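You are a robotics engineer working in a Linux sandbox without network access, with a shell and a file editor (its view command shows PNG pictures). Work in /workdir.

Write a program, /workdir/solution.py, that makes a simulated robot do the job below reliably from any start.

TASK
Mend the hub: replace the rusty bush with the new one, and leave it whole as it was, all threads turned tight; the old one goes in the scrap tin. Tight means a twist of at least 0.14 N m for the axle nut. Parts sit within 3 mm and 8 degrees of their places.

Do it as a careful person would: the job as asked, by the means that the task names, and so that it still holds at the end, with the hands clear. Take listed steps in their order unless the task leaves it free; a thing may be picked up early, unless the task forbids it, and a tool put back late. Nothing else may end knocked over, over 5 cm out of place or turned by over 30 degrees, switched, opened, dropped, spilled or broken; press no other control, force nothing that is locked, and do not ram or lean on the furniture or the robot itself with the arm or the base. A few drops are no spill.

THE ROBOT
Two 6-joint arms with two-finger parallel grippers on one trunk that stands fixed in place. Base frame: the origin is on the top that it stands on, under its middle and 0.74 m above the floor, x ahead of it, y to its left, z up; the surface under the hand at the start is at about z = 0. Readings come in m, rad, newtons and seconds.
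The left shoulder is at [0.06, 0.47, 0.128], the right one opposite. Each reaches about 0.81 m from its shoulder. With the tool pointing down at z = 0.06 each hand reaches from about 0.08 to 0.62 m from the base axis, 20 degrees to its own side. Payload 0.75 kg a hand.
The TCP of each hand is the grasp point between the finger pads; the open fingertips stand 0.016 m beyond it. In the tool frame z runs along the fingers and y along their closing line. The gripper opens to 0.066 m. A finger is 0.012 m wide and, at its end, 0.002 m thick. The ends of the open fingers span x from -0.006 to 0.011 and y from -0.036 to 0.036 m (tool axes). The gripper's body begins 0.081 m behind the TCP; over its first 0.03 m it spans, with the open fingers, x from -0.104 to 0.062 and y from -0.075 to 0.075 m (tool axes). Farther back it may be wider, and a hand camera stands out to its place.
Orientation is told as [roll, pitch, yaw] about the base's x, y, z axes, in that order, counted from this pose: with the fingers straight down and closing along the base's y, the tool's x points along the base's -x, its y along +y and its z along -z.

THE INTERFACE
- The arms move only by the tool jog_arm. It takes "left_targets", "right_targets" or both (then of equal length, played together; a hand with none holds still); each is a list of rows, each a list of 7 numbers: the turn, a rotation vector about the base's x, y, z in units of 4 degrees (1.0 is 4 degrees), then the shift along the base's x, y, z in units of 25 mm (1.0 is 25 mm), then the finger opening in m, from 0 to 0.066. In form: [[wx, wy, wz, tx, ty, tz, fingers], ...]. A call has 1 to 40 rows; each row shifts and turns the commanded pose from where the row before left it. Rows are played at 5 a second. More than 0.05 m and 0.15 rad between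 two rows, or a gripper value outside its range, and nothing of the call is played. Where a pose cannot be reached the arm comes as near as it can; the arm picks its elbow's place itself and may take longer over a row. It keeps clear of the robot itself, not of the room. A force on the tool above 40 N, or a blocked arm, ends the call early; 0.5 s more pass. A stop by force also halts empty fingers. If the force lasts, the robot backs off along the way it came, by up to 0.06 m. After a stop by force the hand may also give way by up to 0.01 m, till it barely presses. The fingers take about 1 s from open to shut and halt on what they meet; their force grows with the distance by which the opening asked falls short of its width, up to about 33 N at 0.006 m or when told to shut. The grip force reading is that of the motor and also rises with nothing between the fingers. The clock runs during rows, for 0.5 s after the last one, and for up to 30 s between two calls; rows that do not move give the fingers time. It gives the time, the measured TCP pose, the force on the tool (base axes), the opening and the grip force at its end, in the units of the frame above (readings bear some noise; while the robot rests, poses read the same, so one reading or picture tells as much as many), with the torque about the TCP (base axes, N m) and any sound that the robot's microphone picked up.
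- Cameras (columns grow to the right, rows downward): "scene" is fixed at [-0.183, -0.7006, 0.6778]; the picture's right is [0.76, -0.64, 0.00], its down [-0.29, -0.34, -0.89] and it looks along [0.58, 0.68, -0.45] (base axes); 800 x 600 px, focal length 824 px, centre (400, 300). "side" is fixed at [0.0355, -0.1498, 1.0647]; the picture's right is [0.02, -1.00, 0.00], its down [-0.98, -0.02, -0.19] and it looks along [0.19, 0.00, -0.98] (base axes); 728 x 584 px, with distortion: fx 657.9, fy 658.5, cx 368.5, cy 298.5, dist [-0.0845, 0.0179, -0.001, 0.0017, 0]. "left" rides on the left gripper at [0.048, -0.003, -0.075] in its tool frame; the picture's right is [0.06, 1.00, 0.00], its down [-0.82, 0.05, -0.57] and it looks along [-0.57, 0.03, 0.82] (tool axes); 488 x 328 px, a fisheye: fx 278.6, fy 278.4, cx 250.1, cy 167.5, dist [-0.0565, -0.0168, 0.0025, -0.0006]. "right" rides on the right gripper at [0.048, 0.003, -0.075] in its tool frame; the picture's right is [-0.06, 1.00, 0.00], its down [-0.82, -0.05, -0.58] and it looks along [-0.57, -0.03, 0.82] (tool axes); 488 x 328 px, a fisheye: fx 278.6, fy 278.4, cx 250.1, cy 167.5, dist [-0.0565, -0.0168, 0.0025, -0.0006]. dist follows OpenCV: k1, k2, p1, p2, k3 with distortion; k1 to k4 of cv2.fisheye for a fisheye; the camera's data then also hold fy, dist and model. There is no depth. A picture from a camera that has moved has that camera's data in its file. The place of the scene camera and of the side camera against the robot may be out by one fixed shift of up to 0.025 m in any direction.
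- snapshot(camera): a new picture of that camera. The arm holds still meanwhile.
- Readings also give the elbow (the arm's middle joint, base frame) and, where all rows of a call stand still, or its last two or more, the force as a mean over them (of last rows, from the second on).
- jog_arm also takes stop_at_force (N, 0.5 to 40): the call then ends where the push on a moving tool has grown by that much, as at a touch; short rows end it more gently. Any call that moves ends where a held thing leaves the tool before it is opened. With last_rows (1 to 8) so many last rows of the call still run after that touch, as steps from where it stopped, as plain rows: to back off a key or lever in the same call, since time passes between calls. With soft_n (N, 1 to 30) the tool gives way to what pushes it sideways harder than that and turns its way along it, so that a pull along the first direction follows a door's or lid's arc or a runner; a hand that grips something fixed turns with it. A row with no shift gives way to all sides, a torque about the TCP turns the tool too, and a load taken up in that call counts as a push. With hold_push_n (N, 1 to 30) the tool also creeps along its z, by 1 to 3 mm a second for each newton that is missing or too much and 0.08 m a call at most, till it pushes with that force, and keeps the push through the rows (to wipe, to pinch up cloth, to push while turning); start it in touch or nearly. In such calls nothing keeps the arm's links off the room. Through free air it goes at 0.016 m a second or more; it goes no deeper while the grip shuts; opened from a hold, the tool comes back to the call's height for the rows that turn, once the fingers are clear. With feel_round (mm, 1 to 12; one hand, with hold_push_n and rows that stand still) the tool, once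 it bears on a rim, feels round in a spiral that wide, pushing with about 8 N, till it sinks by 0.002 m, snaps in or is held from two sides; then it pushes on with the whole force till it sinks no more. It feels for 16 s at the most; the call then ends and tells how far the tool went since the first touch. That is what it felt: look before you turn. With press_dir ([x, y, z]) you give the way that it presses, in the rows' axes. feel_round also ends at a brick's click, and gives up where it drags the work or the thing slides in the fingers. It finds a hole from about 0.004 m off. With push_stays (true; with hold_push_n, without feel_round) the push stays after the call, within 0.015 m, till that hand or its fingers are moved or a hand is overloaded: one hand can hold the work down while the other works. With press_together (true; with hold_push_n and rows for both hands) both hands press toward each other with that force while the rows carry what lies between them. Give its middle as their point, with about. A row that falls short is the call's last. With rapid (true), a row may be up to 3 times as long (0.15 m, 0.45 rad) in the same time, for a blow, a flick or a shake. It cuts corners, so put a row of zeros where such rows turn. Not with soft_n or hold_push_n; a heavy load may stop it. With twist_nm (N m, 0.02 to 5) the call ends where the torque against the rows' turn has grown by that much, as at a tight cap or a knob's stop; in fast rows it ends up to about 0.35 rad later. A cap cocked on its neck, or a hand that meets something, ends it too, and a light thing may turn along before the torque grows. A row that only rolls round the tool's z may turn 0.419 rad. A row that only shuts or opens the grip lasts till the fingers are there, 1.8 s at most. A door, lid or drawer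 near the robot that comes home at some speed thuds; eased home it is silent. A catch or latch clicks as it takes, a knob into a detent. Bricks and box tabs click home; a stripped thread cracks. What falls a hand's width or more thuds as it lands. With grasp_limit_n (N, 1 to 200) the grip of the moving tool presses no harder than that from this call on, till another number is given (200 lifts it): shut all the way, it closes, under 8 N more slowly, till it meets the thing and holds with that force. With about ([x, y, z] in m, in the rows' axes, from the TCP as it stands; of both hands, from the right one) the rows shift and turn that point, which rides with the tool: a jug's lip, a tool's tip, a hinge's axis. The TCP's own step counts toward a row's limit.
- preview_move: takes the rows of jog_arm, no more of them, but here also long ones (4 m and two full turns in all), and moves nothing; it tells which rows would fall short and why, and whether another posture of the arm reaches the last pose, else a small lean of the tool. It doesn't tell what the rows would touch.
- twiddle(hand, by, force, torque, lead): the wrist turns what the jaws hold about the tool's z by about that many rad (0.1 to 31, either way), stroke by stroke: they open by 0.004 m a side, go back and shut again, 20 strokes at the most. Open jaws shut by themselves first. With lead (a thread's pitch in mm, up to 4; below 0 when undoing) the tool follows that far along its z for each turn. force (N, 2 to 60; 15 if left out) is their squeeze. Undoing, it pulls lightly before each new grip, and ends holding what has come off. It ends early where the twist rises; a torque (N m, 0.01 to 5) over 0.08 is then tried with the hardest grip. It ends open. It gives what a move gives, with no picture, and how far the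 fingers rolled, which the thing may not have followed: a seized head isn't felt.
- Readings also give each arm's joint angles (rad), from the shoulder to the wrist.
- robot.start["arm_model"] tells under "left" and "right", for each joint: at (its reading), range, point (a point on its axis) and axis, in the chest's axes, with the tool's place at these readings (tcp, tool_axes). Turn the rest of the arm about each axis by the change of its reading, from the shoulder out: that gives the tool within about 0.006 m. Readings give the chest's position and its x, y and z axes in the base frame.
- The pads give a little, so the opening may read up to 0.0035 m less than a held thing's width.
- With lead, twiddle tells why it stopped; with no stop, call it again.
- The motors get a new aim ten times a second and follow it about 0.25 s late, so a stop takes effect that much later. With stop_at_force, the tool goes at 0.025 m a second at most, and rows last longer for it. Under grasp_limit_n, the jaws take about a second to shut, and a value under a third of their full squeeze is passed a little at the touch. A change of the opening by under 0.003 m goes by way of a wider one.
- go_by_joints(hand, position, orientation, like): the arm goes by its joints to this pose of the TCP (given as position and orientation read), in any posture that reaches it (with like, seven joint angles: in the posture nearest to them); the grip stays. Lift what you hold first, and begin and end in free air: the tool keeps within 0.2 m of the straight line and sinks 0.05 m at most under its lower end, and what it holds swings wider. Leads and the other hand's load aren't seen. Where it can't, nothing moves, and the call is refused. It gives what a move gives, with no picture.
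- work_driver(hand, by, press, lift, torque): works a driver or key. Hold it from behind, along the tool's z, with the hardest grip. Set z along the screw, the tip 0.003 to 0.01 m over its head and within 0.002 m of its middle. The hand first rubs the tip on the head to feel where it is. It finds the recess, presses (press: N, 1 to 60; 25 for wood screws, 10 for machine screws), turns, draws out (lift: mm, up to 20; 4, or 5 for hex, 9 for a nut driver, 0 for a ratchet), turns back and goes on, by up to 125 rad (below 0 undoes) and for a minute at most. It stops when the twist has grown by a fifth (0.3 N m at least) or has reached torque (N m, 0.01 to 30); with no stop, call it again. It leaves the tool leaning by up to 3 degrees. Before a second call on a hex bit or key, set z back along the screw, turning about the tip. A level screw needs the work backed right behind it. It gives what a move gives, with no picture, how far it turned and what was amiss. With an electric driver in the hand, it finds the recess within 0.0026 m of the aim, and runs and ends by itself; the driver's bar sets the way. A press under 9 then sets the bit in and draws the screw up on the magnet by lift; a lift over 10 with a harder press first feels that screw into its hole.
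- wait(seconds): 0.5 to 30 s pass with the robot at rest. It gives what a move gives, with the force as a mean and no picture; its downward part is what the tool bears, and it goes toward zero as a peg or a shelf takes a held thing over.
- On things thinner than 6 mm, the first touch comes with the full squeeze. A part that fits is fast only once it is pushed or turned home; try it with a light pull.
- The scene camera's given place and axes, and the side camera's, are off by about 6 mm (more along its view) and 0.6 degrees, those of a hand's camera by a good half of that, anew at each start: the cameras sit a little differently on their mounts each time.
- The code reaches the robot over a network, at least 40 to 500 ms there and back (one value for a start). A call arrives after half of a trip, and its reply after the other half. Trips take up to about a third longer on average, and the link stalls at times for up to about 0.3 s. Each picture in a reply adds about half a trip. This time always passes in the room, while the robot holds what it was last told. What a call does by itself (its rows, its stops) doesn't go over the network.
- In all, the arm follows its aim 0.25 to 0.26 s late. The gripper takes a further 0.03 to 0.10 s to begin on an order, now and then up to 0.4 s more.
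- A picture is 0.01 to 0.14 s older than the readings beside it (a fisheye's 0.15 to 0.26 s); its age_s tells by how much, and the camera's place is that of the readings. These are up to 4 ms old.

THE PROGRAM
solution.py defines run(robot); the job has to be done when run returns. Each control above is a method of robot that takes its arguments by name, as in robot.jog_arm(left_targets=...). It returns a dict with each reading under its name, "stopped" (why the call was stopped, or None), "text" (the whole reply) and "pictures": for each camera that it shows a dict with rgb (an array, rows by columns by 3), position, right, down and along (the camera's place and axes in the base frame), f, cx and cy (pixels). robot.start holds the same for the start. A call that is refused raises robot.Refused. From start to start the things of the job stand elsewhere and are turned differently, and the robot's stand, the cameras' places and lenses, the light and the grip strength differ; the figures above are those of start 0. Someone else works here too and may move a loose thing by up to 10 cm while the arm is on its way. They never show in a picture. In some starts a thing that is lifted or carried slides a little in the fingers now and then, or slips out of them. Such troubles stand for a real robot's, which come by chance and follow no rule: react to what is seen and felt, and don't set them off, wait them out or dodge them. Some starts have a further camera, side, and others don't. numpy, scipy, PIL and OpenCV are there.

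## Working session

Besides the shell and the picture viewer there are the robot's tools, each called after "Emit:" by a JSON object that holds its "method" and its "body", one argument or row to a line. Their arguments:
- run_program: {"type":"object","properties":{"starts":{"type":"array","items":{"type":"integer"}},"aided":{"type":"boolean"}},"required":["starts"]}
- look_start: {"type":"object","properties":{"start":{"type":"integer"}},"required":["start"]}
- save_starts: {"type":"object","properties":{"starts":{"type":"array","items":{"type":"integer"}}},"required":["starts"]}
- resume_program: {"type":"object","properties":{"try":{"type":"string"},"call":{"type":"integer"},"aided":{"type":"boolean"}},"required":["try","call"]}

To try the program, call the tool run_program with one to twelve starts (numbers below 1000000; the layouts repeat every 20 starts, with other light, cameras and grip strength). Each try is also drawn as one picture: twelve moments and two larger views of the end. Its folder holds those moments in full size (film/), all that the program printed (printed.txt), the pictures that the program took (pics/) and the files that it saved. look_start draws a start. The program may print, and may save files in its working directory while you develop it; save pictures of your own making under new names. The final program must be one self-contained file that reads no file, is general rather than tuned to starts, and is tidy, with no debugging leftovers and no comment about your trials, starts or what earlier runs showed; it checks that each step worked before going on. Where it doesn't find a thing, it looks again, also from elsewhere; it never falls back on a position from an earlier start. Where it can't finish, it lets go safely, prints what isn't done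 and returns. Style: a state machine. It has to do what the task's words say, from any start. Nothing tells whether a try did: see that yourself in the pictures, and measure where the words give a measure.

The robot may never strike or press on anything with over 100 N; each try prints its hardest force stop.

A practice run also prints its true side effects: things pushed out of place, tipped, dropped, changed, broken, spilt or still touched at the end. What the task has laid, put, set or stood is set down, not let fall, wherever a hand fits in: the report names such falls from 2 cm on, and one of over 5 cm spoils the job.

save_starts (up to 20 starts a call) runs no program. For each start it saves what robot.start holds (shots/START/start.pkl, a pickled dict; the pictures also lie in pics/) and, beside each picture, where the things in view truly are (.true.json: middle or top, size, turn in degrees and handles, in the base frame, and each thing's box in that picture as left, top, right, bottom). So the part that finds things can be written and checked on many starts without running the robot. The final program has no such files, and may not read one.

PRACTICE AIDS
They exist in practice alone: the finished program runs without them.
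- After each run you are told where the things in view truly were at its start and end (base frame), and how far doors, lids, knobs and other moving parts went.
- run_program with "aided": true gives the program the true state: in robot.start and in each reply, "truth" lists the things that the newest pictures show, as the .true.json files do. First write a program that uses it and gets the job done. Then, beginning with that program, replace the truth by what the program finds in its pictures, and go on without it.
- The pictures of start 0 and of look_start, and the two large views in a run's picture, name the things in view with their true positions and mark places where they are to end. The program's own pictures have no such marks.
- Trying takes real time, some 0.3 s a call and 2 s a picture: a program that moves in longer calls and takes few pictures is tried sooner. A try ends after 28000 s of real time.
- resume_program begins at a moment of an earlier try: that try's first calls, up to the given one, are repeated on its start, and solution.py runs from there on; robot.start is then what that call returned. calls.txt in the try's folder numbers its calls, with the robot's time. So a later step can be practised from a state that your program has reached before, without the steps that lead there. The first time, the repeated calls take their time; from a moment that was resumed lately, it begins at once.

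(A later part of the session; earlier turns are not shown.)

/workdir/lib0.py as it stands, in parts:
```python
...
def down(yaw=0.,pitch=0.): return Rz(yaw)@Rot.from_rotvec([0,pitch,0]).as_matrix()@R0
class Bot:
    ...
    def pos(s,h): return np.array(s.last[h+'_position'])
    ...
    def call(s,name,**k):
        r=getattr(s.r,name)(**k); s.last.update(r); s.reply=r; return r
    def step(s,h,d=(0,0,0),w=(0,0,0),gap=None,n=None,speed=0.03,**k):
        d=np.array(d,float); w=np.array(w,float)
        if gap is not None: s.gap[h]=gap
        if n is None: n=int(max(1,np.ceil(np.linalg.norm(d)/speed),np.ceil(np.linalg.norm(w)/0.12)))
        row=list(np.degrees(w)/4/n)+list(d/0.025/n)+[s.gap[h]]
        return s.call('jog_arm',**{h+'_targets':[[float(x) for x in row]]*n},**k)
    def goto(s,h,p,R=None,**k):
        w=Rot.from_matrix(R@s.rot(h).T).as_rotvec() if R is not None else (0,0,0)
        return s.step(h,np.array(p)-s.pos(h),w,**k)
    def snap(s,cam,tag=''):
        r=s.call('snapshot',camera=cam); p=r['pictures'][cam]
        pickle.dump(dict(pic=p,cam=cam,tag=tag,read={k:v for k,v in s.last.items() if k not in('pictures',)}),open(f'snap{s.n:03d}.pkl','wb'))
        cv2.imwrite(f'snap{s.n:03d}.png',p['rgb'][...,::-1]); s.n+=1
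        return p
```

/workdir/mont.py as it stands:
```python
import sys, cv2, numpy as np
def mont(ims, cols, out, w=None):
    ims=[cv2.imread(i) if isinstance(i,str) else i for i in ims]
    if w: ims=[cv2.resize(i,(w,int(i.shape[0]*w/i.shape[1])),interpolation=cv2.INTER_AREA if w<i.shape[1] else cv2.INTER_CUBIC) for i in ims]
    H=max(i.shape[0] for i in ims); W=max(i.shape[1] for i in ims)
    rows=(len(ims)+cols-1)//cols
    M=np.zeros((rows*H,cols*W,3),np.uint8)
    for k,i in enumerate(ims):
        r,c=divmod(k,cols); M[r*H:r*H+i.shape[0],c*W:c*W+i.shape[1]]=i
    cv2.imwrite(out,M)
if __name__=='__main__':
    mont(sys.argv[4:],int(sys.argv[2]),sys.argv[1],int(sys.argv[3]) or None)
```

View /workdir/v/a.png

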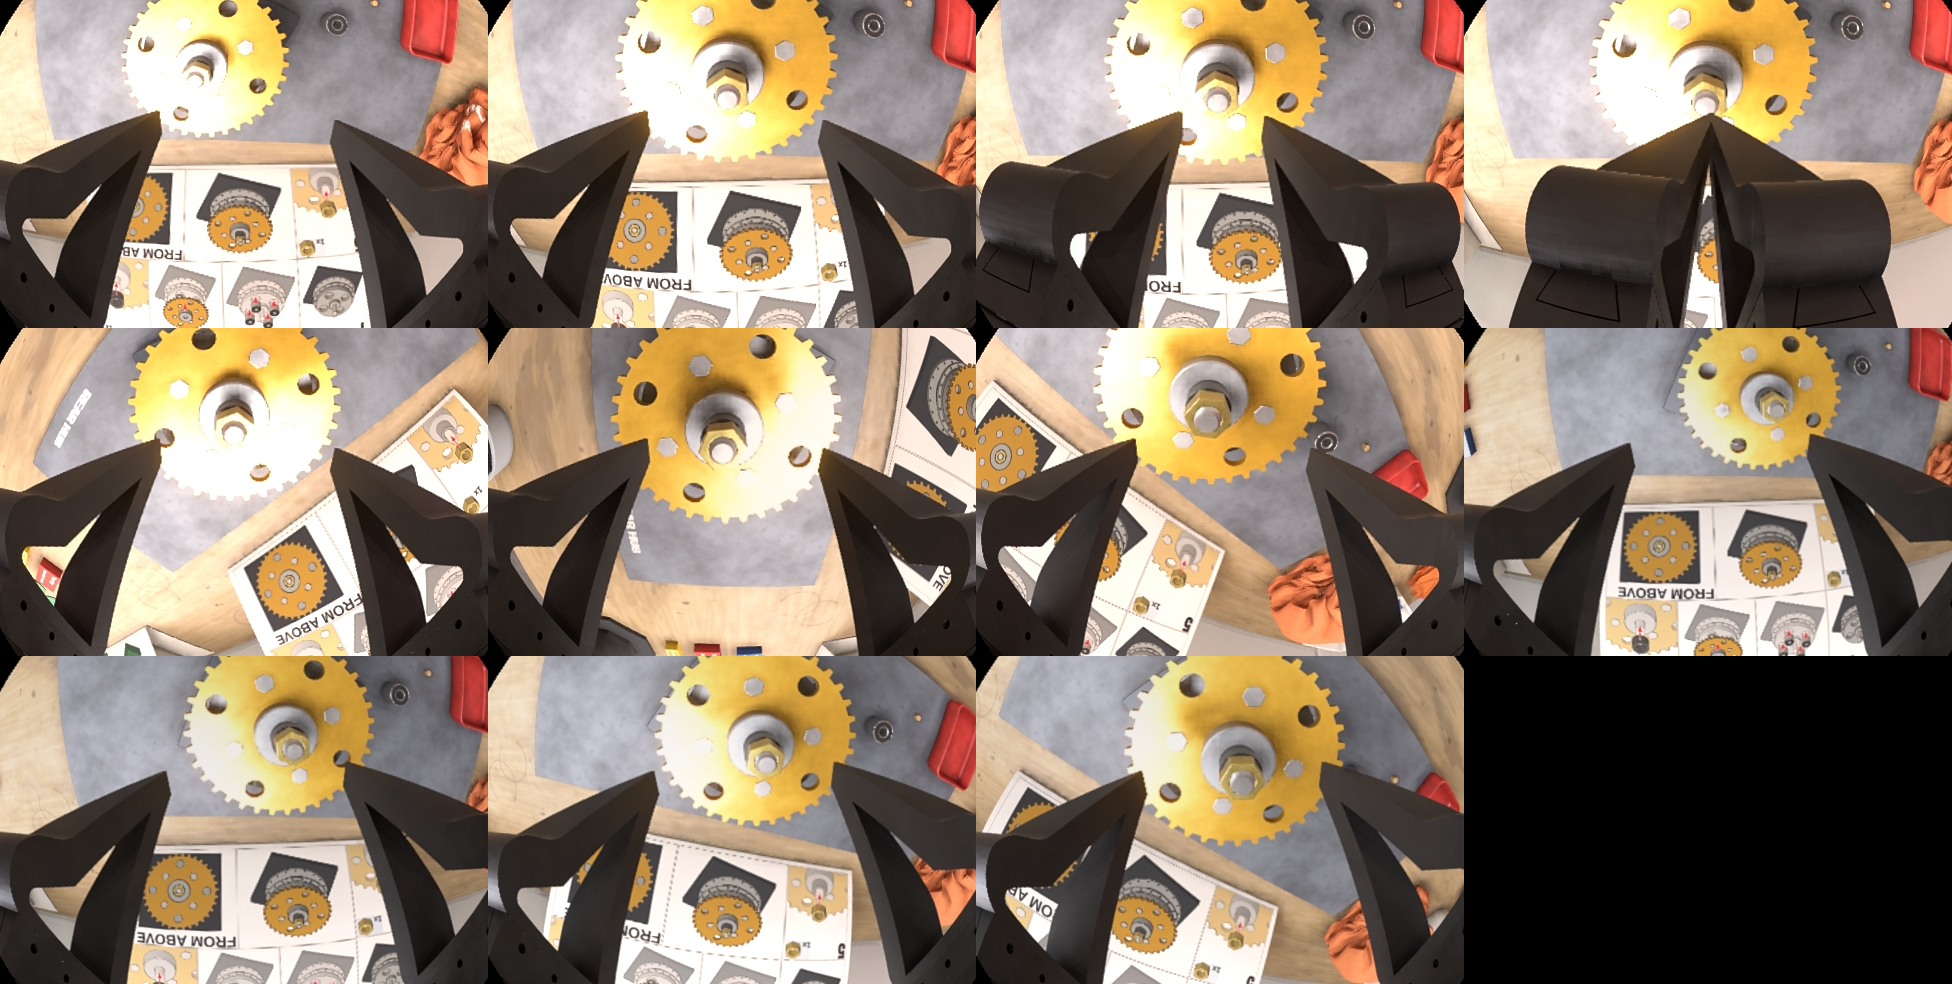

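```bash
cd /workdir; cat > e.py <<'E'
def run(robot):
    b=Bot(robot)
    T={t['name']:t for t in robot.start['truth']}
    hub=np.array(T['axle nut']['centre'])
    h='left'
    b.goto('right',[0.28,-0.30,0.31],down())
    az=np.arctan2(hub[1]-0.47,hub[0]-0.06)
    def show(tag):
        b.show(h,tag); print('      q',np.array(b.last[h+'_joint angles']))
    b.goto(h,hub+[0,0,0.07],down(az,-0.4)); show('goto'); print(b.reply['text'].split('chest')[0][-200:])
    r=b.step(h,n=2); show('zero'); 
    b.call('wait',seconds=3); show('wait')
    b.snap(h)
    u=np.array([np.cos(az),np.sin(az),0]); v=np.array([-np.sin(az),np.cos(az),0]); z=np.array([0,0,1.])
    p0=b.pos(h)
    for nm,ax in (('u',u),('v',v),('z',z)):
        for sg in (1,-1):
            for i in range(5):
                b.step(h,ax*sg*0.001); d=b.pos(h)-p0
                print(nm,sg,np.round(np.array([d@u,d@v,d@z])*1000,1),np.array(b.last[h+'_joint angles']),b.last[h+'_contact_force'])
    for nm,ax in (('u',u),('v',v),('z',z)):
        for sg in (1,-1):
            for i in range(2):
                b.step(h,ax*sg*0.01); d=b.pos(h)-p0
                print(nm,sg*10,np.round(np.array([d@u,d@v,d@z])*1000,1),np.array(b.last[h+'_joint angles']),b.last[h+'_contact_force'])
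    b.snap(h)
    for pitch in (-0.2,0,-0.6):
        b.goto(h,hub+[0,0,0.045],down(az,pitch)); show('goto'); b.snap(h)
    b.goto(h,hub+[0,0,0.045],down(az,0)); show('goto');
    for yaw in (0.8,1.6,-0.8,-1.6):
        b.goto(h,hub+[0,0,0.045],down(az+yaw,0)); show('goto'); b.snap(h)
    b.goto(h,hub+[0,0,0.045],down(az,0)); show('goto');
    r=b.call('preview_move',left_targets=[[0,0,0,float(u[0]*4),float(u[1]*4),0,0.066]]); print(r['text'],r.keys())
E
cat lib0.py e.py > solution.py
```

```text
(no output)
```

Emit:
{"method": "run_program", "body": {
  "starts": [13],
  "aided": true
}}

```text
start 13: the program ran to its end; ended at 90 s after 65 calls; force stops 0; side effects: none; picture: runs/003_start13/film.png
truly, at the start (base frame, m): rear wheel hub middle [0.321, 0.059, 0.083], turned -94.0 degrees; bush middle [0.256, 0.188, 0.024], turned 72.0 degrees; gold sprocket middle [0.321, 0.059, 0.105], turned -94.0 degrees; axle spacer middle [0.321, 0.059, 0.132], turned -94.0 degrees; axle nut middle [0.321, 0.059, 0.144], turned -94.0 degrees; tin top [0.349, 0.226, 0.016], turned 104.0 degrees; scrap tin middle [0.349, 0.226, 0.027], turned 104.0 degrees; grey job board middle [0.345, 0.027, 0.01], turned -89.0 degrees; orange t-shirt middle [0.458, 0.447, 0.044], its own corners (two of the hem, then the upper outer ends) [[0.552, 0.455, 0.003], [0.448, 0.429, 0.002], [0.539, 0.576, 0.012], [0.527, 0.388, 0.001]], the middle of its top edge [0.348, 0.479, 0.005], 12% lying open; rear hub leaflet middle [0.609, 0.025, 0.133], turned -90.0 degrees
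truly, at the end (base frame, m): rear wheel hub middle [0.321, 0.059, 0.083], turned -94.0 degrees; bush middle [0.256, 0.188, 0.024], turned 72.0 degrees; gold sprocket middle [0.321, 0.059, 0.105], turned -94.0 degrees; axle spacer middle [0.321, 0.059, 0.132], turned -94.0 degrees; axle nut middle [0.321, 0.059, 0.144], turned -94.0 degrees; tin top [0.349, 0.226, 0.016], turned 104.0 degrees; grey job board middle [0.345, 0.027, 0.01], turned -89.0 degrees; scrap tin middle [0.349, 0.226, 0.027], turned 104.0 degrees; rear hub leaflet middle [0.609, 0.025, 0.133], turned -90.0 degrees; brake pad carton middle [0.285, -0.48, 0.011], turned -90.0 degrees; spark plug carton middle [0.215, -0.48, 0.012], turned -90.0 degrees; fork seal carton middle [0.368, -0.48, 0.01], turned -90.0 degrees; orange t-shirt middle [0.458, 0.447, 0.044], its own corners (two of the hem, then the upper outer ends) [[0.552, 0.455, 0.003], [0.448, 0.429, 0.002], [0.539, 0.576, 0.012], [0.527, 0.388, 0.001]], the middle of its top edge [0.348, 0.479, 0.005], 12% lying open; green flat box left back ear middle [0.264, -0.59, 0.002], turned to 0.0 degrees (shut 90.0, open 0.0); green flat box left side middle [0.158, -0.589, 0.002], turned to 0.0 degrees (shut 90.0, open 0.0); green flat box left lid wing middle [0.368, -0.6, 0.002], turned to 0.0 degrees (shut 90.0, open 0.0)
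truly, parts that move: green flat box left back ear turns from 90 (shut) to 0 (open) degrees: 0 at the start, 0 to 0 on the way, 0 at the end; green flat box left side turns from 90 (shut) to 0 (open) degrees: 0 at the start, 0 to 0 on the way, 0 at the end; green flat box left lid wing turns from 90 (shut) to 0 (open) degrees: 0 at the start, 0 to 0 on the way, 0 at the end
17  1.122 -0.028] [7.3, -10.5, 1.9]
v 10 [ 3.1 18.4 -7.6] [ 0.956  0.19   0.     1.456  0.028  1.122 -0.054] [4.2, -7.1, 1.8]
v -10 [ 3.3  9.1 -7.7] [ 0.977  0.19   0.     1.456  0.023  1.122 -0.035] [6.8, -10.0, 2.9]
v -10 [ 3.  -1.  -8.6] [ 1.002  0.188  0.     1.459  0.012  1.121 -0.009] [7.2, -11.4, 3.2]
z 10 [ 2.5 -1.1 -2.4] [ 1.004  0.188  0.     1.438  0.01   1.145 -0.005] [1.6, -1.7, -4.9]
z 10 [ 2.7 -1.6  7.1] [ 1.004  0.187  0.     1.407  0.01   1.178 -0.003] [0.6, -2.1, -5.1]
z -10 [ 3.3 -1.4  3.3] [ 1.004  0.187  0.     1.422  0.01   1.159 -0.003] [6.2, -11.3, 3.4]
z -10 [ 2.7 -1.4 -6.5] [ 1.004  0.187  0.     1.456  0.01   1.126 -0.003] [6.1, -9.5, 3.1]
goto t 62.8 [320.3  62.1 195.7] [  0.1 -12.7 -57.8] F [-6.5, 8.7, -5.6] T [-0.3, -0.1, 0.01] gap 0.066 0.1 
      q [ 1.004  0.279  0.     1.323  0.     1.318 -0.007]
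goto t 64.9 [321.6  59.6 189.5] [ -0.1  -0.1 -57.8] F [-6.6, 10.8, -5.2] T [-0.21, -0.03, -0.02] gap 0.066 0.1 
      q [ 1.004  0.463  0.     1.045  0.002  1.634 -0.005]
goto t 67.5 [322.3  55.7 181.4] [  0.2 -32.8 -57.4] F [5.7, -9.1, 1.0] T [0.23, 0.04, -0.01] gap 0.066 0.1 
      q [ 1.009  0.105  0.     1.703 -0.01   0.763  0.012]
goto t 70.2 [318.3  60.6 195.5] [ -0.4  -1.7 -57.5] F [-7.2, 11.1, -4.7] T [-0.21, 0.0, -0.02] gap 0.066 0.1 
      q [1.005 0.428 0.    1.08  0.007 1.604 0.002]
goto t 72.6 [321.8  60.4 190.3] [  1.    0.  -12.2] F [-6.6, 11.2, -4.8] T [-0.26, -0.07, -0.04] gap 0.066 0.1 
      q [ 1.007  0.473  0.     1.025 -0.012  1.658  0.792]
goto t 75.7 [322.1  57.9 189.3] [ 0.4 -0.7 34.3] F [-3.8, 6.1, -2.5] T [-0.16, -0.09, -0.03] gap 0.066 0.1 
      q [ 1.009  0.476  0.     1.021 -0.012  1.651  1.606]
goto t 81.6 [319.4  59.2 188.4] [  -1.7    0.7 -103.1] F [-3.9, 6.5, -2.0] T [-0.14, 0.01, 0.02] gap 0.066 0.1 
      q [ 1.004  0.485  0.     1.009  0.01   1.677 -0.796]
goto t 84.6 [320.6  57.8 182. ] [  -1.3   -0.6 -149.3] F [7.6, -12.4, 3.9] T [0.25, 0.18, -0.01] gap 0.066 0.1 
      q [ 1.004  0.487  0.     1.031  0.009  1.648 -1.602]
goto t 89.3 [321.6  60.9 191. ] [  1.9   1.6 -57.8] F [-3.9, 6.7, -4.1] T [-0.24, -0.15, -0.02] gap 0.066 0.0 
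      q [ 1.016  0.485  0.     1.004 -0.033  1.682  0.002]
left hand would fall short: row 1 (row 1: the arm is stretched; short by 0.046 m and 0.0 rad; no clear posture reaches the last pose from here; it does with the tool turned by [-0.436, -0.279, -0.017] rad about the base axes) dict_keys(['stopped', 'text', 'left hand would fall short', 'truth', 'pictures'])
```

```bash
cd /workdir; head -52 runs/003_start13/printed.txt | cut -c1-150; python3 mont.py v/a.png 3 600 runs/003_start13/snap*.png
```

```text
goto t 5.4 [319.   63.2 210.2] [ -0.6 -22.  -57.2] F [-5.1, 8.5, -2.7] T [0.25, 0.07, 0.01] gap 0.066 0.2 
      q [ 1.     0.166  0.     1.468  0.01   1.126 -0.003]
0.0661
right_grip_force: 0.1
right_joint angles: [0.644, -0.234, 0.0, 1.543, 0.007, 1.836, 0.642]
right_elbow: [0.052, -0.4769, 0.4353]
left joints allow a turn about the tool's z of: [2.967, -2.967]

zero t 6.8 [319.1  62.5 210.4] [ -0.6 -22.2 -57.2] F [-5.1, 7.8, -2.0] T [0.33, 0.12, 0.01] gap 0.066 0.0 
      q [ 1.     0.166  0.     1.466  0.01   1.122 -0.003]
wait t 10.7 [319.6  61.8 210.9] [ -0.6 -22.3 -57.2] F [-4.2, 5.5, -0.9] T [0.22, 0.09, 0.01] gap 0.066 0.0 
      q [ 1.     0.168  0.     1.464  0.01   1.122 -0.003]
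u 1 [ 0.2 -0.   0.1] [ 1.     0.168  0.     1.464  0.01   1.121 -0.003] [-2.8, 6.0, -0.7]
u 1 [ 1.  -0.1 -0.4] [ 1.     0.171  0.     1.461  0.01   1.121 -0.003] [-6.3, 8.0, -3.7]
u 1 [ 1.6 -0.2 -0.9] [ 1.     0.173  0.     1.459  0.01   1.121 -0.003] [-6.3, 8.1, -3.3]
u 1 [ 2.4 -0.2 -1.2] [ 1.     0.175  0.     1.457  0.01   1.121 -0.003] [-5.6, 8.1, -3.3]
u 1 [ 3.8 -0.2 -0.7] [ 1.     0.18   0.     1.452  0.01   1.121 -0.003] [-5.7, 10.2, -3.8]
u -1 [ 4.8 -1.2  0. ] [ 1.004  0.182  0.     1.447  0.01   1.121 -0.003] [-3.5, 6.0, -3.4]
u -1 [ 4.9 -1.2  0. ] [ 1.004  0.182  0.     1.447  0.01   1.121 -0.003] [0.3, 0.3, 1.9]
u -1 [ 4.7 -1.2 -0.5] [ 1.004  0.182  0.     1.449  0.01   1.121 -0.003] [2.7, -4.6, 4.1]
u -1 [ 4.4 -1.3 -0.6] [ 1.004  0.182  0.     1.449  0.01   1.121 -0.003] [3.6, -3.4, 3.6]
u -1 [ 3.2 -1.3 -3.5] [ 1.004  0.182  0.     1.456  0.01   1.121 -0.002] [4.9, -7.7, 3.1]
v 1 [ 3.1 -1.3 -3.7] [ 1.004  0.18   0.     1.457  0.01   1.121 -0.003] [4.9, -6.9, 3.1]
v 1 [ 2.8 -0.2 -3.7] [ 1.     0.18   0.     1.457  0.01   1.121 -0.007] [5.0, -7.3, 4.0]
v 1 [ 2.8  1.1 -3.8] [ 0.998  0.18   0.     1.457  0.012  1.121 -0.01 ] [0.9, -2.8, 1.1]
v 1 [ 2.7  2.4 -3.7] [ 0.995  0.18   0.     1.459  0.012  1.121 -0.014] [3.8, -5.6, 2.5]
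v 1 [ 2.6  2.5 -3.8] [ 0.995  0.18   0.     1.459  0.012  1.119 -0.014] [3.5, -5.6, 2.0]
v -1 [ 2.6  2.5 -3.8] [ 0.995  0.18   0.     1.459  0.012  1.119 -0.014] [2.7, -5.4, 1.8]
v -1 [ 2.6  2.5 -3.9] [ 0.995  0.18   0.     1.459  0.012  1.119 -0.014] [1.8, -2.4, 0.9]
v -1 [ 2.5  1.4 -3.7] [ 0.997  0.18   0.     1.459  0.012  1.119 -0.012] [3.6, -3.7, 0.4]
v -1 [ 2.3 -0.1 -3.8] [ 1.     0.18   0.     1.459  0.012  1.119 -0.009] [0.2, 0.8, -1.3]
v -1 [ 2.4 -0.2 -3.7] [ 1.     0.18   0.     1.459  0.012  1.119 -0.009] [0.5, 0.6, -2.2]
z 1 [ 2.4 -0.3 -3.6] [ 1.     0.18   0.     1.459  0.012  1.121 -0.007] [-0.6, 0.8, -1.5]
z 1 [ 2.2 -0.6 -3.4] [ 1.002  0.178  0.     1.459  0.012  1.122 -0.007] [-2.1, 2.7, -4.4]
z 1 [ 1.7 -0.7 -3.4] [ 1.002  0.178  0.     1.457  0.01   1.126 -0.005] [-1.6, 3.4, -5.4]
z 1 [ 1.7 -0.8 -3.1] [ 1.002  0.178  0.     1.457  0.01   1.126 -0.005] [-1.2, 2.9, -4.2]
z 1 [ 1.2 -1.  -2.3] [ 1.002  0.178  0.     1.454  0.01   1.131 -0.005] [-2.1, 3.5, -5.3]
z -1 [ 1.6 -1.  -0.9] [ 1.002  0.178  0.     1.45   0.01   1.133 -0.005] [-1.3, 3.4, -3.6]
z -1 [ 1.7 -0.9 -0.7] [ 1.002  0.178  0.     1.45   0.01   1.133 -0.005] [1.9, -2.3, 0.1]
z -1 [ 1.9 -1.  -0.6] [ 1.002  0.178  0.     1.45   0.01   1.133 -0.005] [2.7, -4.0, 2.2]
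z -1 [ 2.2 -0.9 -0.5] [ 1.002  0.178  0.     1.45   0.01   1.129 -0.005] [3.6, -3.9, 3.5]
z -1 [ 1.8 -0.8 -2.4] [ 1.002  0.178  0.     1.457  0.01   1.124 -0.005] [4.5, -6.2, 4.4]
u 10 [ 9.1 -1.2 -1.1] [ 1.004  0.197  0.     1.428  0.01   1.126 -0.005] [-4.5, 8.7, -4.5]
u 10 [19.7 -1.  -1.8] [ 1.002  0.234  0.     1.379  0.01   1.136 -0.005] [-5.6, 9.9, -4.2]
u -10 [14.3 -1.2 -9. ] [ 1.004  0.229  0.     1.405  0.01   1.136 -0.005] [7.4, -12.0, 3.1]
u -10 [ 4.3 -1.4 -7.5] [ 1.004  0.192  0.     1.452  0.01   1.124 -0.003] [7.5, -10.9, 3.6]
v 10 [ 3.6  9.1 -7.9] [ 0.979  0.19   0.     1.454  0.017  1.122 -0.028] [7.3, -10.5, 1.9]
v 10 [ 3.1 18.4 -7.6] [ 0.956  0.19   0.     1.456  0.028  1.122 -0.054] [4.2, -7.1, 1.8]
v -10 [ 3.3  9.1 -7.7] [ 0.977  0.19   0.     1.456  0.023  1.122 -0.035] [6.8, -10.0, 2.9]
v -10 [ 3.  -1.  -8.6] [ 1.002  0.188  0.     1.459  0.012  1.121 -0.009] [7.2, -11.4, 3.2]
z 10 [ 2.5 -1.1 -2.4] [ 1.004  0.188  0.     1.438  0.01   1.145 -0.005] [1.6, -1.7, -4.9]
z 10 [ 2.7 -1.6  7.1] [ 1.004  0.187  0.     1.407  0.01   1.178 -0.003] [0.6, -2.1, -5.1]
```

View /workdir/v/a.png

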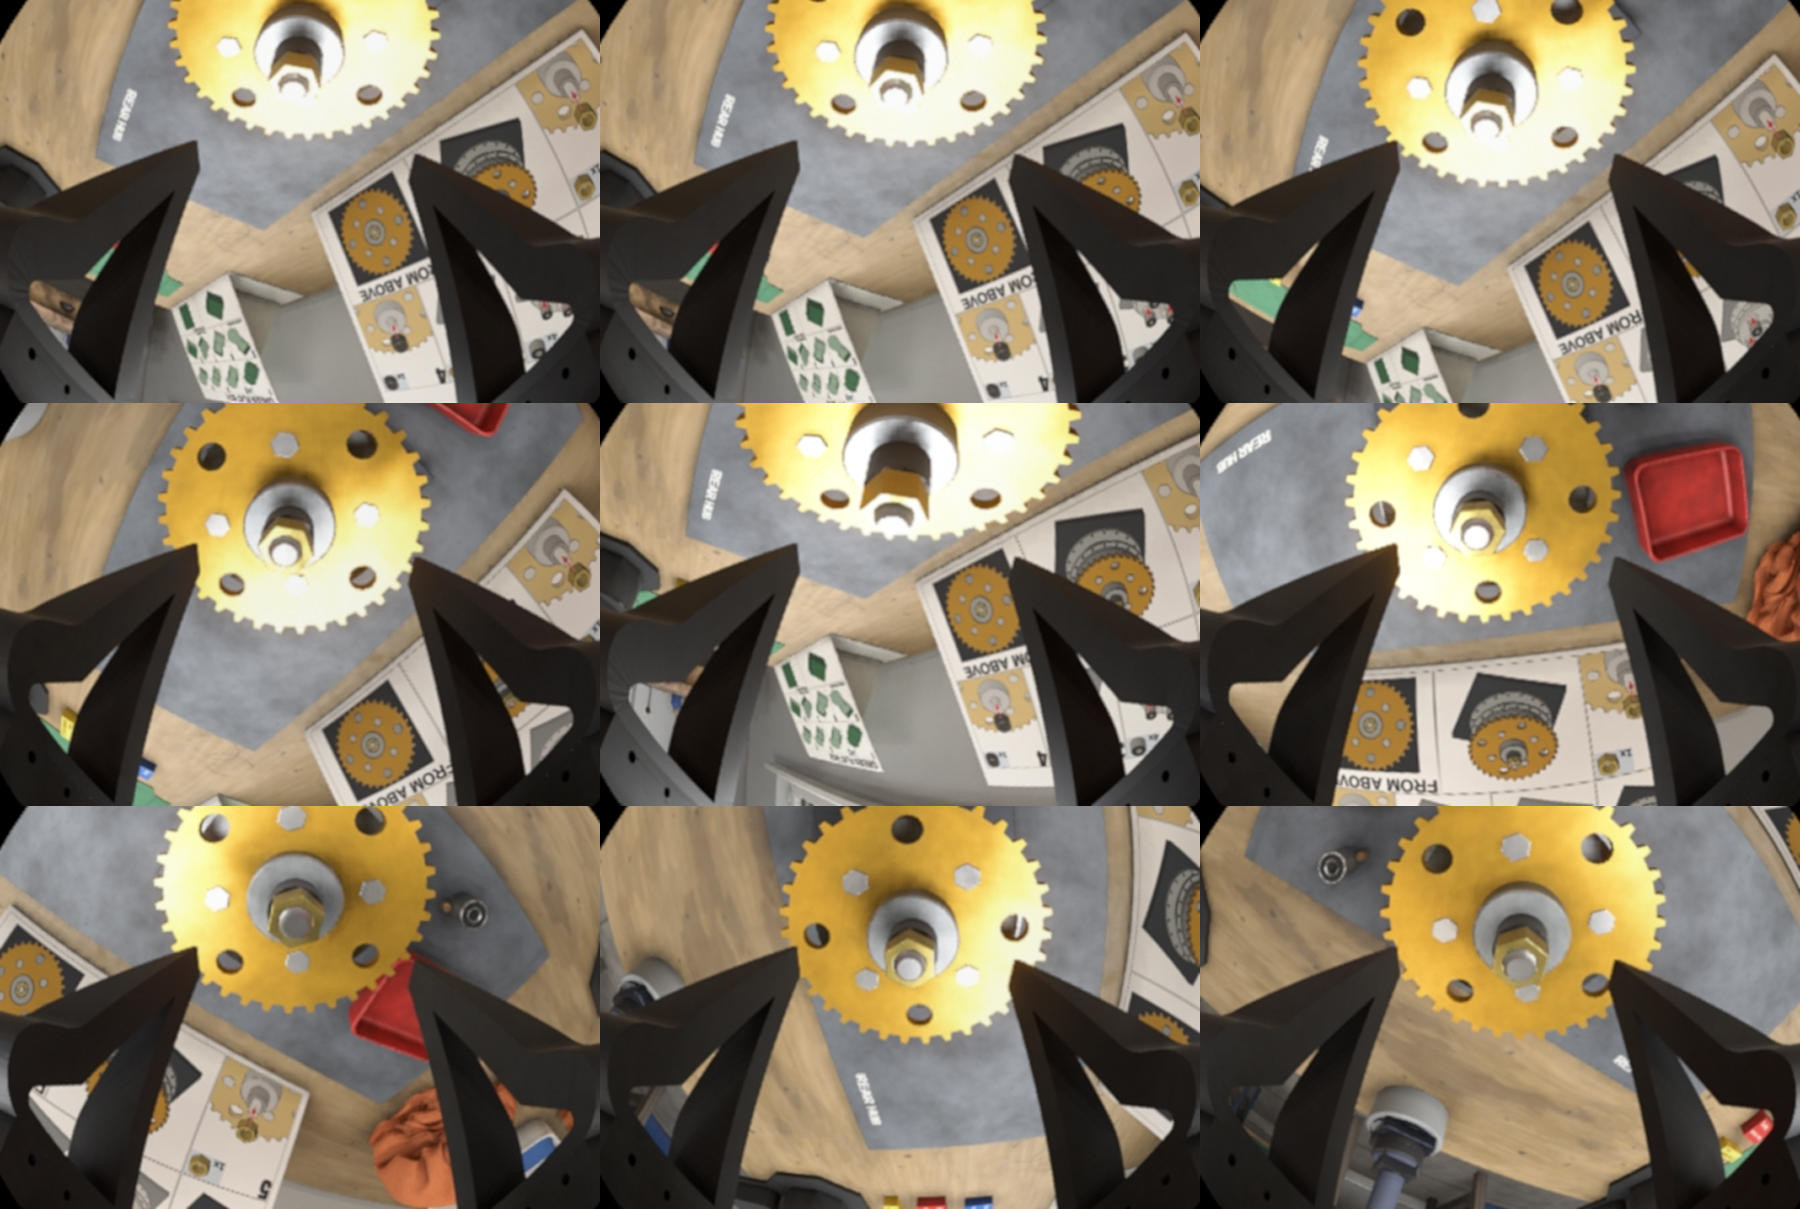

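```bash
cd /workdir; python3 -c "
import cv2
from mont import mont
a=cv2.imread('runs/002_start1/snap010.png')[0:200,140:380]
b=cv2.imread('runs/002_start1/snap007.png')[0:150,200:380]
mont([cv2.resize(a,None,fx=4,fy=4,interpolation=cv2.INTER_CUBIC),cv2.resize(b,None,fx=5.33,fy=5.33,interpolation=cv2.INTER_CUBIC)],2,'v/a.png')
"
```

```text
(no output)
```

View /workdir/v/a.png

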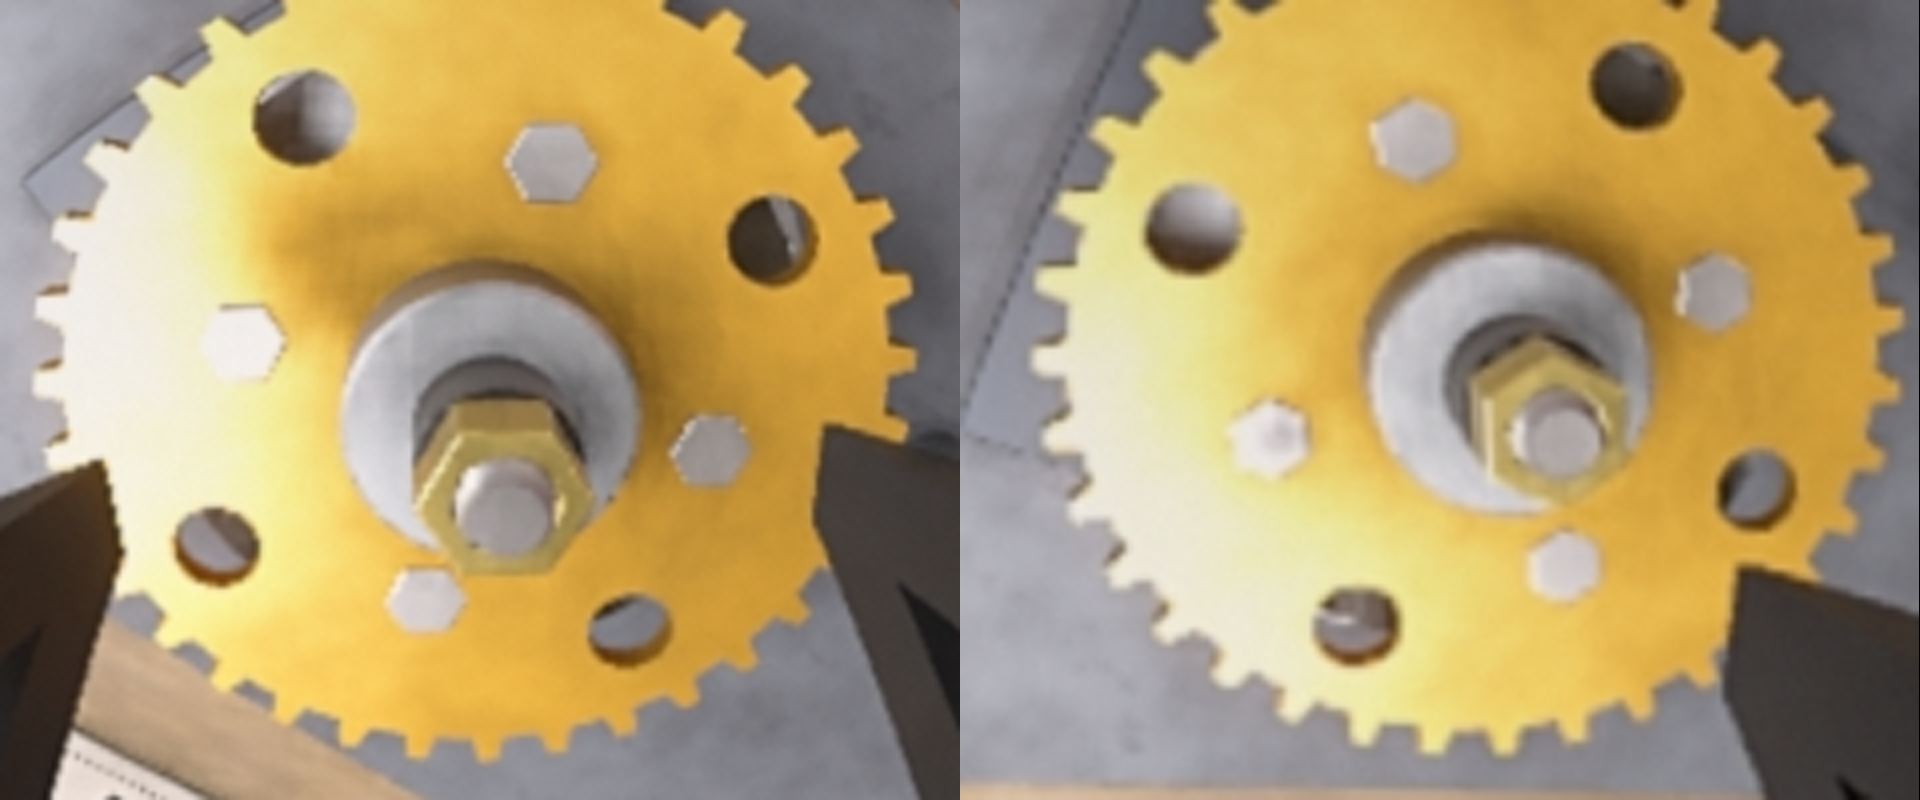

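```bash
cd /workdir; cat > cam.py <<'E'
import numpy as np, cv2, pickle
from scipy.spatial.transform import Rotation as Rot
np.set_printoptions(precision=4,suppress=True,linewidth=200)
R0=np.diag([-1.,1,-1])
def tool_R(rpy): return Rot.from_euler('xyz',rpy).as_matrix()@R0
def Rz(a): return Rot.from_rotvec([0,0,a]).as_matrix()
class Cam:
    def __init__(s,pic):
        s.rgb=pic['rgb']; s.f=np.array([pic['f'],pic.get('fy',pic['f'])]); s.c=np.array([pic['cx'],pic['cy']])
        s.model=pic.get('model'); s.k=np.array(pic.get('dist',np.zeros(5)),float)
        s.p=np.array(pic['position'],float)
        u,_,vt=np.linalg.svd(np.array([pic['right'],pic['down'],pic['along']],float).T); s.R=u@vt
    def proj(s,X):
        X=np.asarray(X,float)
        if s.model=='fisheye':
            r=np.hypot(X[...,0],X[...,1])+1e-12; t=np.arctan2(r,X[...,2]); t2=t*t; k=s.k
            xy=X[...,:2]*(t*(1+t2*(k[0]+t2*(k[1]+t2*(k[2]+t2*k[3]))))/r)[...,None]
        else:
            x=X[...,0]/X[...,2]; y=X[...,1]/X[...,2]; r2=x*x+y*y; k=s.k
            g=1+r2*(k[0]+r2*(k[1]+r2*k[4]))
            xy=np.stack([x*g+2*k[2]*x*y+k[3]*(r2+2*x*x),y*g+k[2]*(r2+2*y*y)+2*k[3]*x*y],-1)
        return xy*s.f+s.c-0.5
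    def ray(s,uv):
        xy=(np.asarray(uv,float)+0.5-s.c)/s.f
        if s.model=='fisheye':
            rd=np.hypot(xy[...,0],xy[...,1])+1e-12; t=rd.copy(); k=s.k
            for _ in range(12):
                t2=t*t; t=rd/(1+t2*(k[0]+t2*(k[1]+t2*(k[2]+t2*k[3]))))
            return np.concatenate([xy*(np.sin(t)/rd)[...,None],np.cos(t)[...,None]],-1)
        g=xy.copy()
        for _ in range(8):
            X=np.concatenate([g,np.ones_like(g[...,:1])],-1); g=g+xy-(s.proj(X)+0.5-s.c)/s.f
        X=np.concatenate([g,np.ones_like(g[...,:1])],-1); return X/np.linalg.norm(X,axis=-1,keepdims=True)
    def wproj(s,P): return s.proj((np.asarray(P)-s.p)@s.R)
def load(f):
    d=pickle.load(open(f,'rb')); return Cam(d['pic']),d
def rectify(c,R,t,half=0.08,res=0.0002,z=0):
    g=np.arange(-half,half+res/2,res); X,Y=np.meshgrid(g,-g)
    P=np.stack([X,Y,np.full_like(X,z)],-1)@R.T+t
    uv=c.proj(P).astype(np.float32)
    return cv2.remap(c.rgb,uv[...,0],uv[...,1],cv2.INTER_CUBIC)
E
cat > t.py <<'E'
from cam import *
from scipy.optimize import least_squares
c,d=load('runs/002_start1/snap010.pkl')
z=lambda p:(np.array(p)+0.5)/4-0.5+[140,0]
holes=z([(304,117),(773,240),(630,629),(217,546)]); bolts=z([(552,162),(710,451),(426,599),(245,342)]); top=z([(503,515)])
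hub=np.array([0.335,0.011,0.109])
def toplane(uv,zz):
    r=c.ray(uv)@c.R.T; return c.p+r*((zz-c.p[2])/r[:,2])[:,None]
for u in (holes,bolts):
    P=toplane(u,0.109)-hub; print(P, np.degrees(np.arctan2(P[:,1],P[:,0])))
Rw=Rz(np.radians(-115)); R=c.R.T@Rw; t=c.R.T@(hub-c.p)
P=(toplane(holes,0.109)-hub)@Rw; ah=np.round((np.arctan2(P[:,1],P[:,0])-np.pi/4)/(np.pi/2))*np.pi/2+np.pi/4
P=(toplane(bolts,0.109)-hub)@Rw; ab=np.round((np.arctan2(P[:,1],P[:,0]))/(np.pi/2))*np.pi/2
print(np.degrees(np.arctan2(P[:,1],P[:,0])))
def res(x):
    RR=Rot.from_rotvec(x[:3]).as_matrix()@R; tt=t+x[3:6]
    H=np.stack([np.cos(ah+x[9]),np.sin(ah+x[9]),0*ah],1)*x[6]; B=np.stack([np.cos(ab)*0.037,np.sin(ab)*0.037,0*ab+0.001],1)
    return np.r_[(c.proj(H@RR.T+tt)-holes).ravel(),(c.proj(B@RR.T+tt)-bolts).ravel(),(c.proj(np.array([[0,0,x[7]]])@RR.T+tt)-top).ravel()]
s=least_squares(res,np.r_[np.zeros(6),0.05,0.045,0,0]); print(s.x,s.fun)
RR=Rot.from_rotvec(s.x[:3]).as_matrix()@R; tt=t+s.x[3:6]
im=rectify(c,RR,tt,res=0.00015)
for r in (0.069,0.064): cv2.circle(im,(533,533),int(r/0.00015),(0,255,0),1)
cv2.imwrite('v/a.png',im[...,::-1])
E
python3 t.py
```

```text
[[-0.0215 -0.0481 -0.    ]
 [-0.0445  0.0181 -0.    ]
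 [ 0.0216  0.0406 -0.    ]
 [ 0.0455 -0.0252 -0.    ]] [-114.102   157.8912   62.0207  -28.9851]
[[-0.0346 -0.0151 -0.    ]
 [-0.0115  0.0313 -0.    ]
 [ 0.0355  0.0088 -0.    ]
 [ 0.0127 -0.0379 -0.    ]] [-156.3662  110.146    13.8436  -71.5332]
[ -41.3662 -134.854   128.8436   43.4668]
[ 0.391   0.7446  0.1745  0.0099  0.0184 -0.0229  0.0518  0.01    0.     -0.3501] [ -5.6266  45.6842 -17.0027  -2.9807 -25.3878   4.2721  16.1234 -61.5658 -41.7176  33.1819  17.3763  -4.4817   9.0194 -11.9789  35.0324 -11.8181  11.7829   9.2157]
```

View /workdir/v/a.png

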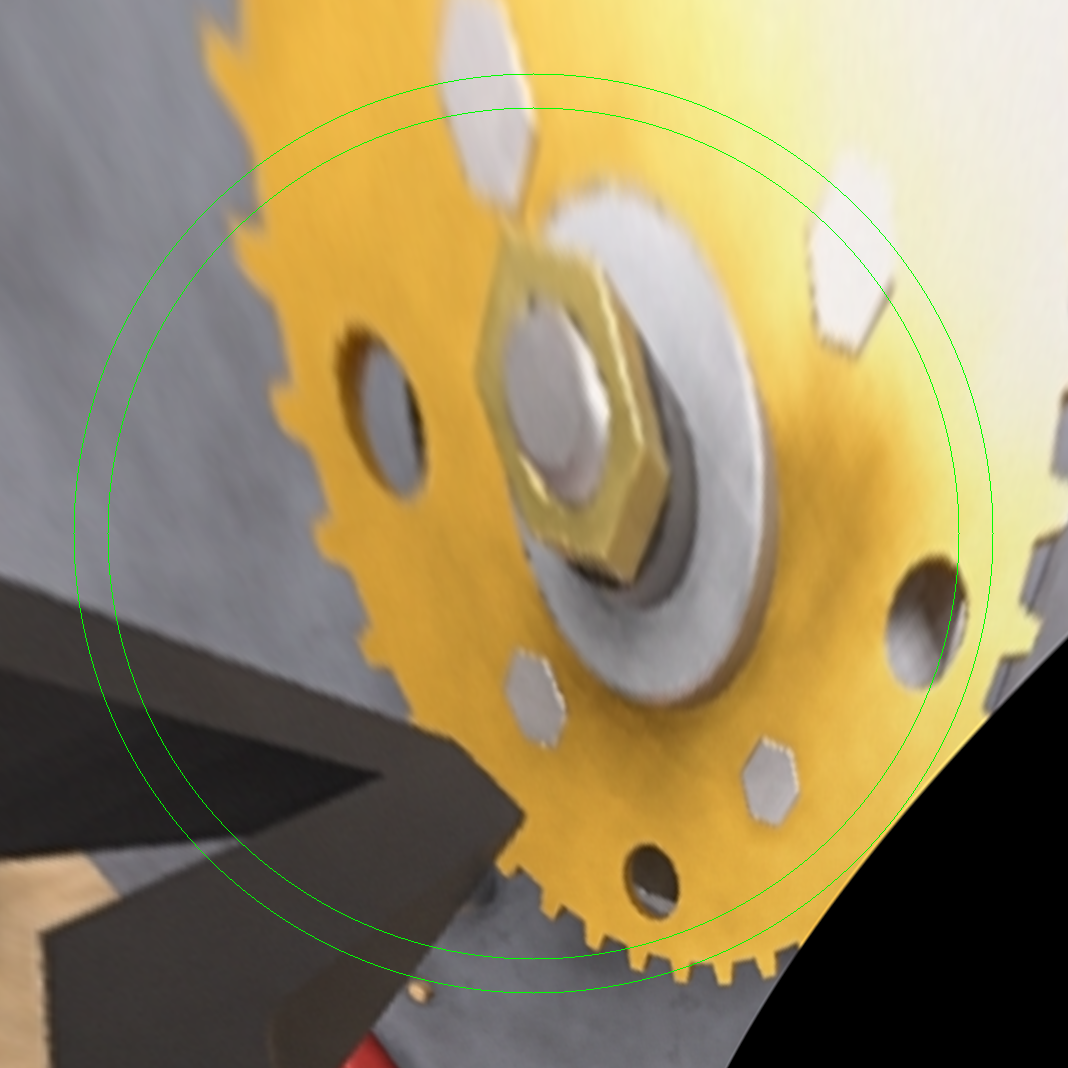

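```bash
cd /workdir; python3 - <<'E'
s=open('t.py').read()
s=s.replace("ah=np.round((np.arctan2(P[:,1],P[:,0])-np.pi/4)/(np.pi/2))*np.pi/2+np.pi/4","ah=np.round((np.arctan2(P[:,1],P[:,0]))/(np.pi/2))*np.pi/2").replace("ab=np.round((np.arctan2(P[:,1],P[:,0]))/(np.pi/2))*np.pi/2","ab=np.round((np.arctan2(P[:,1],P[:,0])-np.pi/4)/(np.pi/2))*np.pi/2+np.pi/4")
open('t.py','w').write(s)
E
python3 t.py
```

```text
[[-0.0215 -0.0481 -0.    ]
 [-0.0445  0.0181 -0.    ]
 [ 0.0216  0.0406 -0.    ]
 [ 0.0455 -0.0252 -0.    ]] [-114.102   157.8912   62.0207  -28.9851]
[[-0.0346 -0.0151 -0.    ]
 [-0.0115  0.0313 -0.    ]
 [ 0.0355  0.0088 -0.    ]
 [ 0.0127 -0.0379 -0.    ]] [-156.3662  110.146    13.8436  -71.5332]
[ -41.3662 -134.854   128.8436   43.4668]
[ 0.0065 -0.0268  0.0066 -0.003  -0.0018  0.0006  0.0502  0.0435  0.1261  0.003 ] [-0.1687  0.0284 -0.0385  0.1243  0.1317  0.2837  0.1636 -0.2299 -0.1236  0.2484  0.1105 -0.0258  0.0263 -0.2099 -0.3271 -0.1708  0.1971 -0.0301]
```

View /workdir/v/a.png

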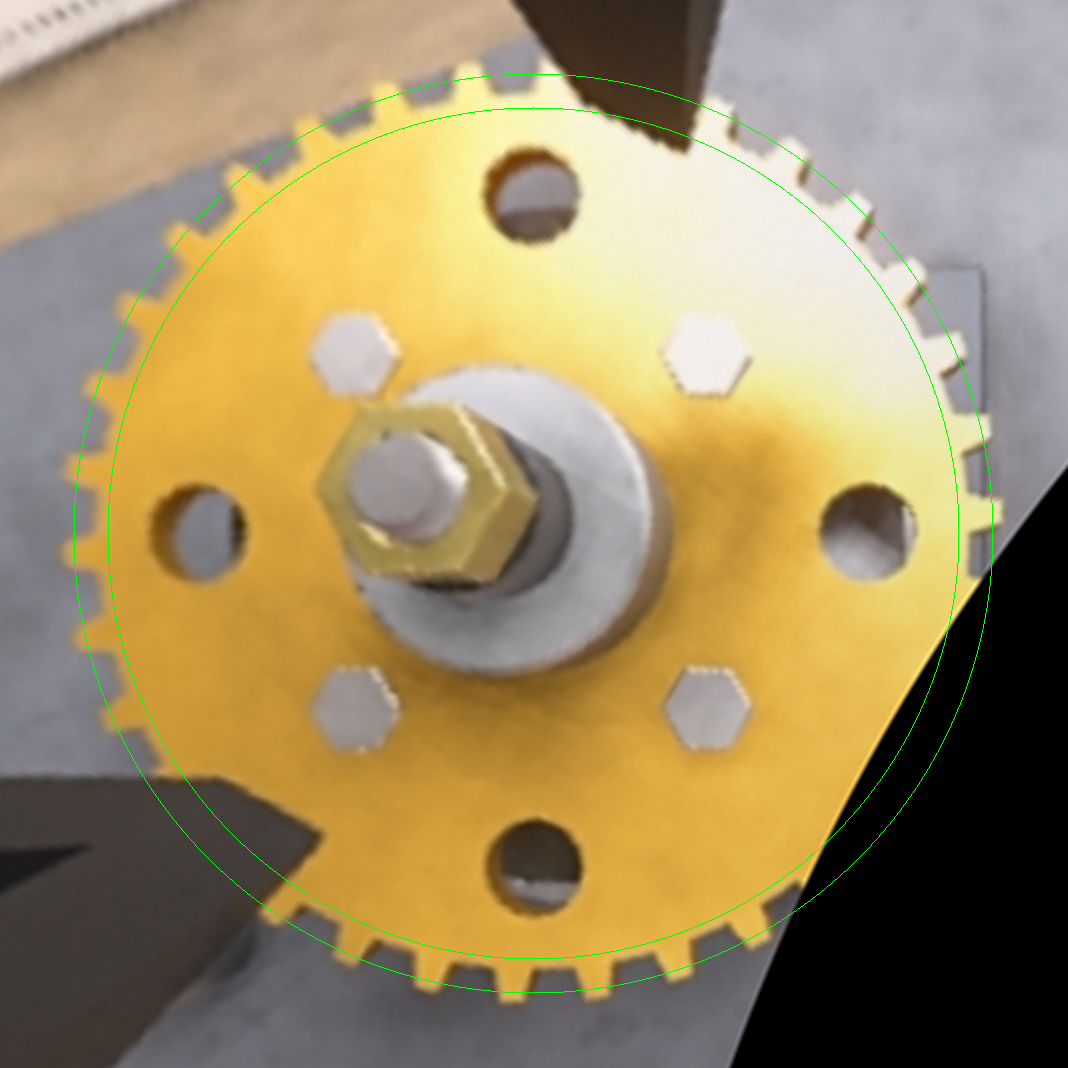

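```bash
cd /workdir; python3 -c "
import cv2, numpy as np
from mont import mont
ims=[]
for f in ('001','002','003'):
    a=cv2.imread(f'runs/002_start1/snap{f}.png')[90:328,60:440]
    a=(255*(a/255.)**0.5).astype(np.uint8)
    ims.append(cv2.resize(a,None,fx=2.5,fy=2.5,interpolation=cv2.INTER_CUBIC))
a=cv2.imread('shots/3/pics/000_scene.png')[180:400,130:482]
ims.append(cv2.resize(a,None,fx=2.7,fy=2.7,interpolation=cv2.INTER_CUBIC))
mont(ims,2,'v/a.png')
"
```

```text
(no output)
```

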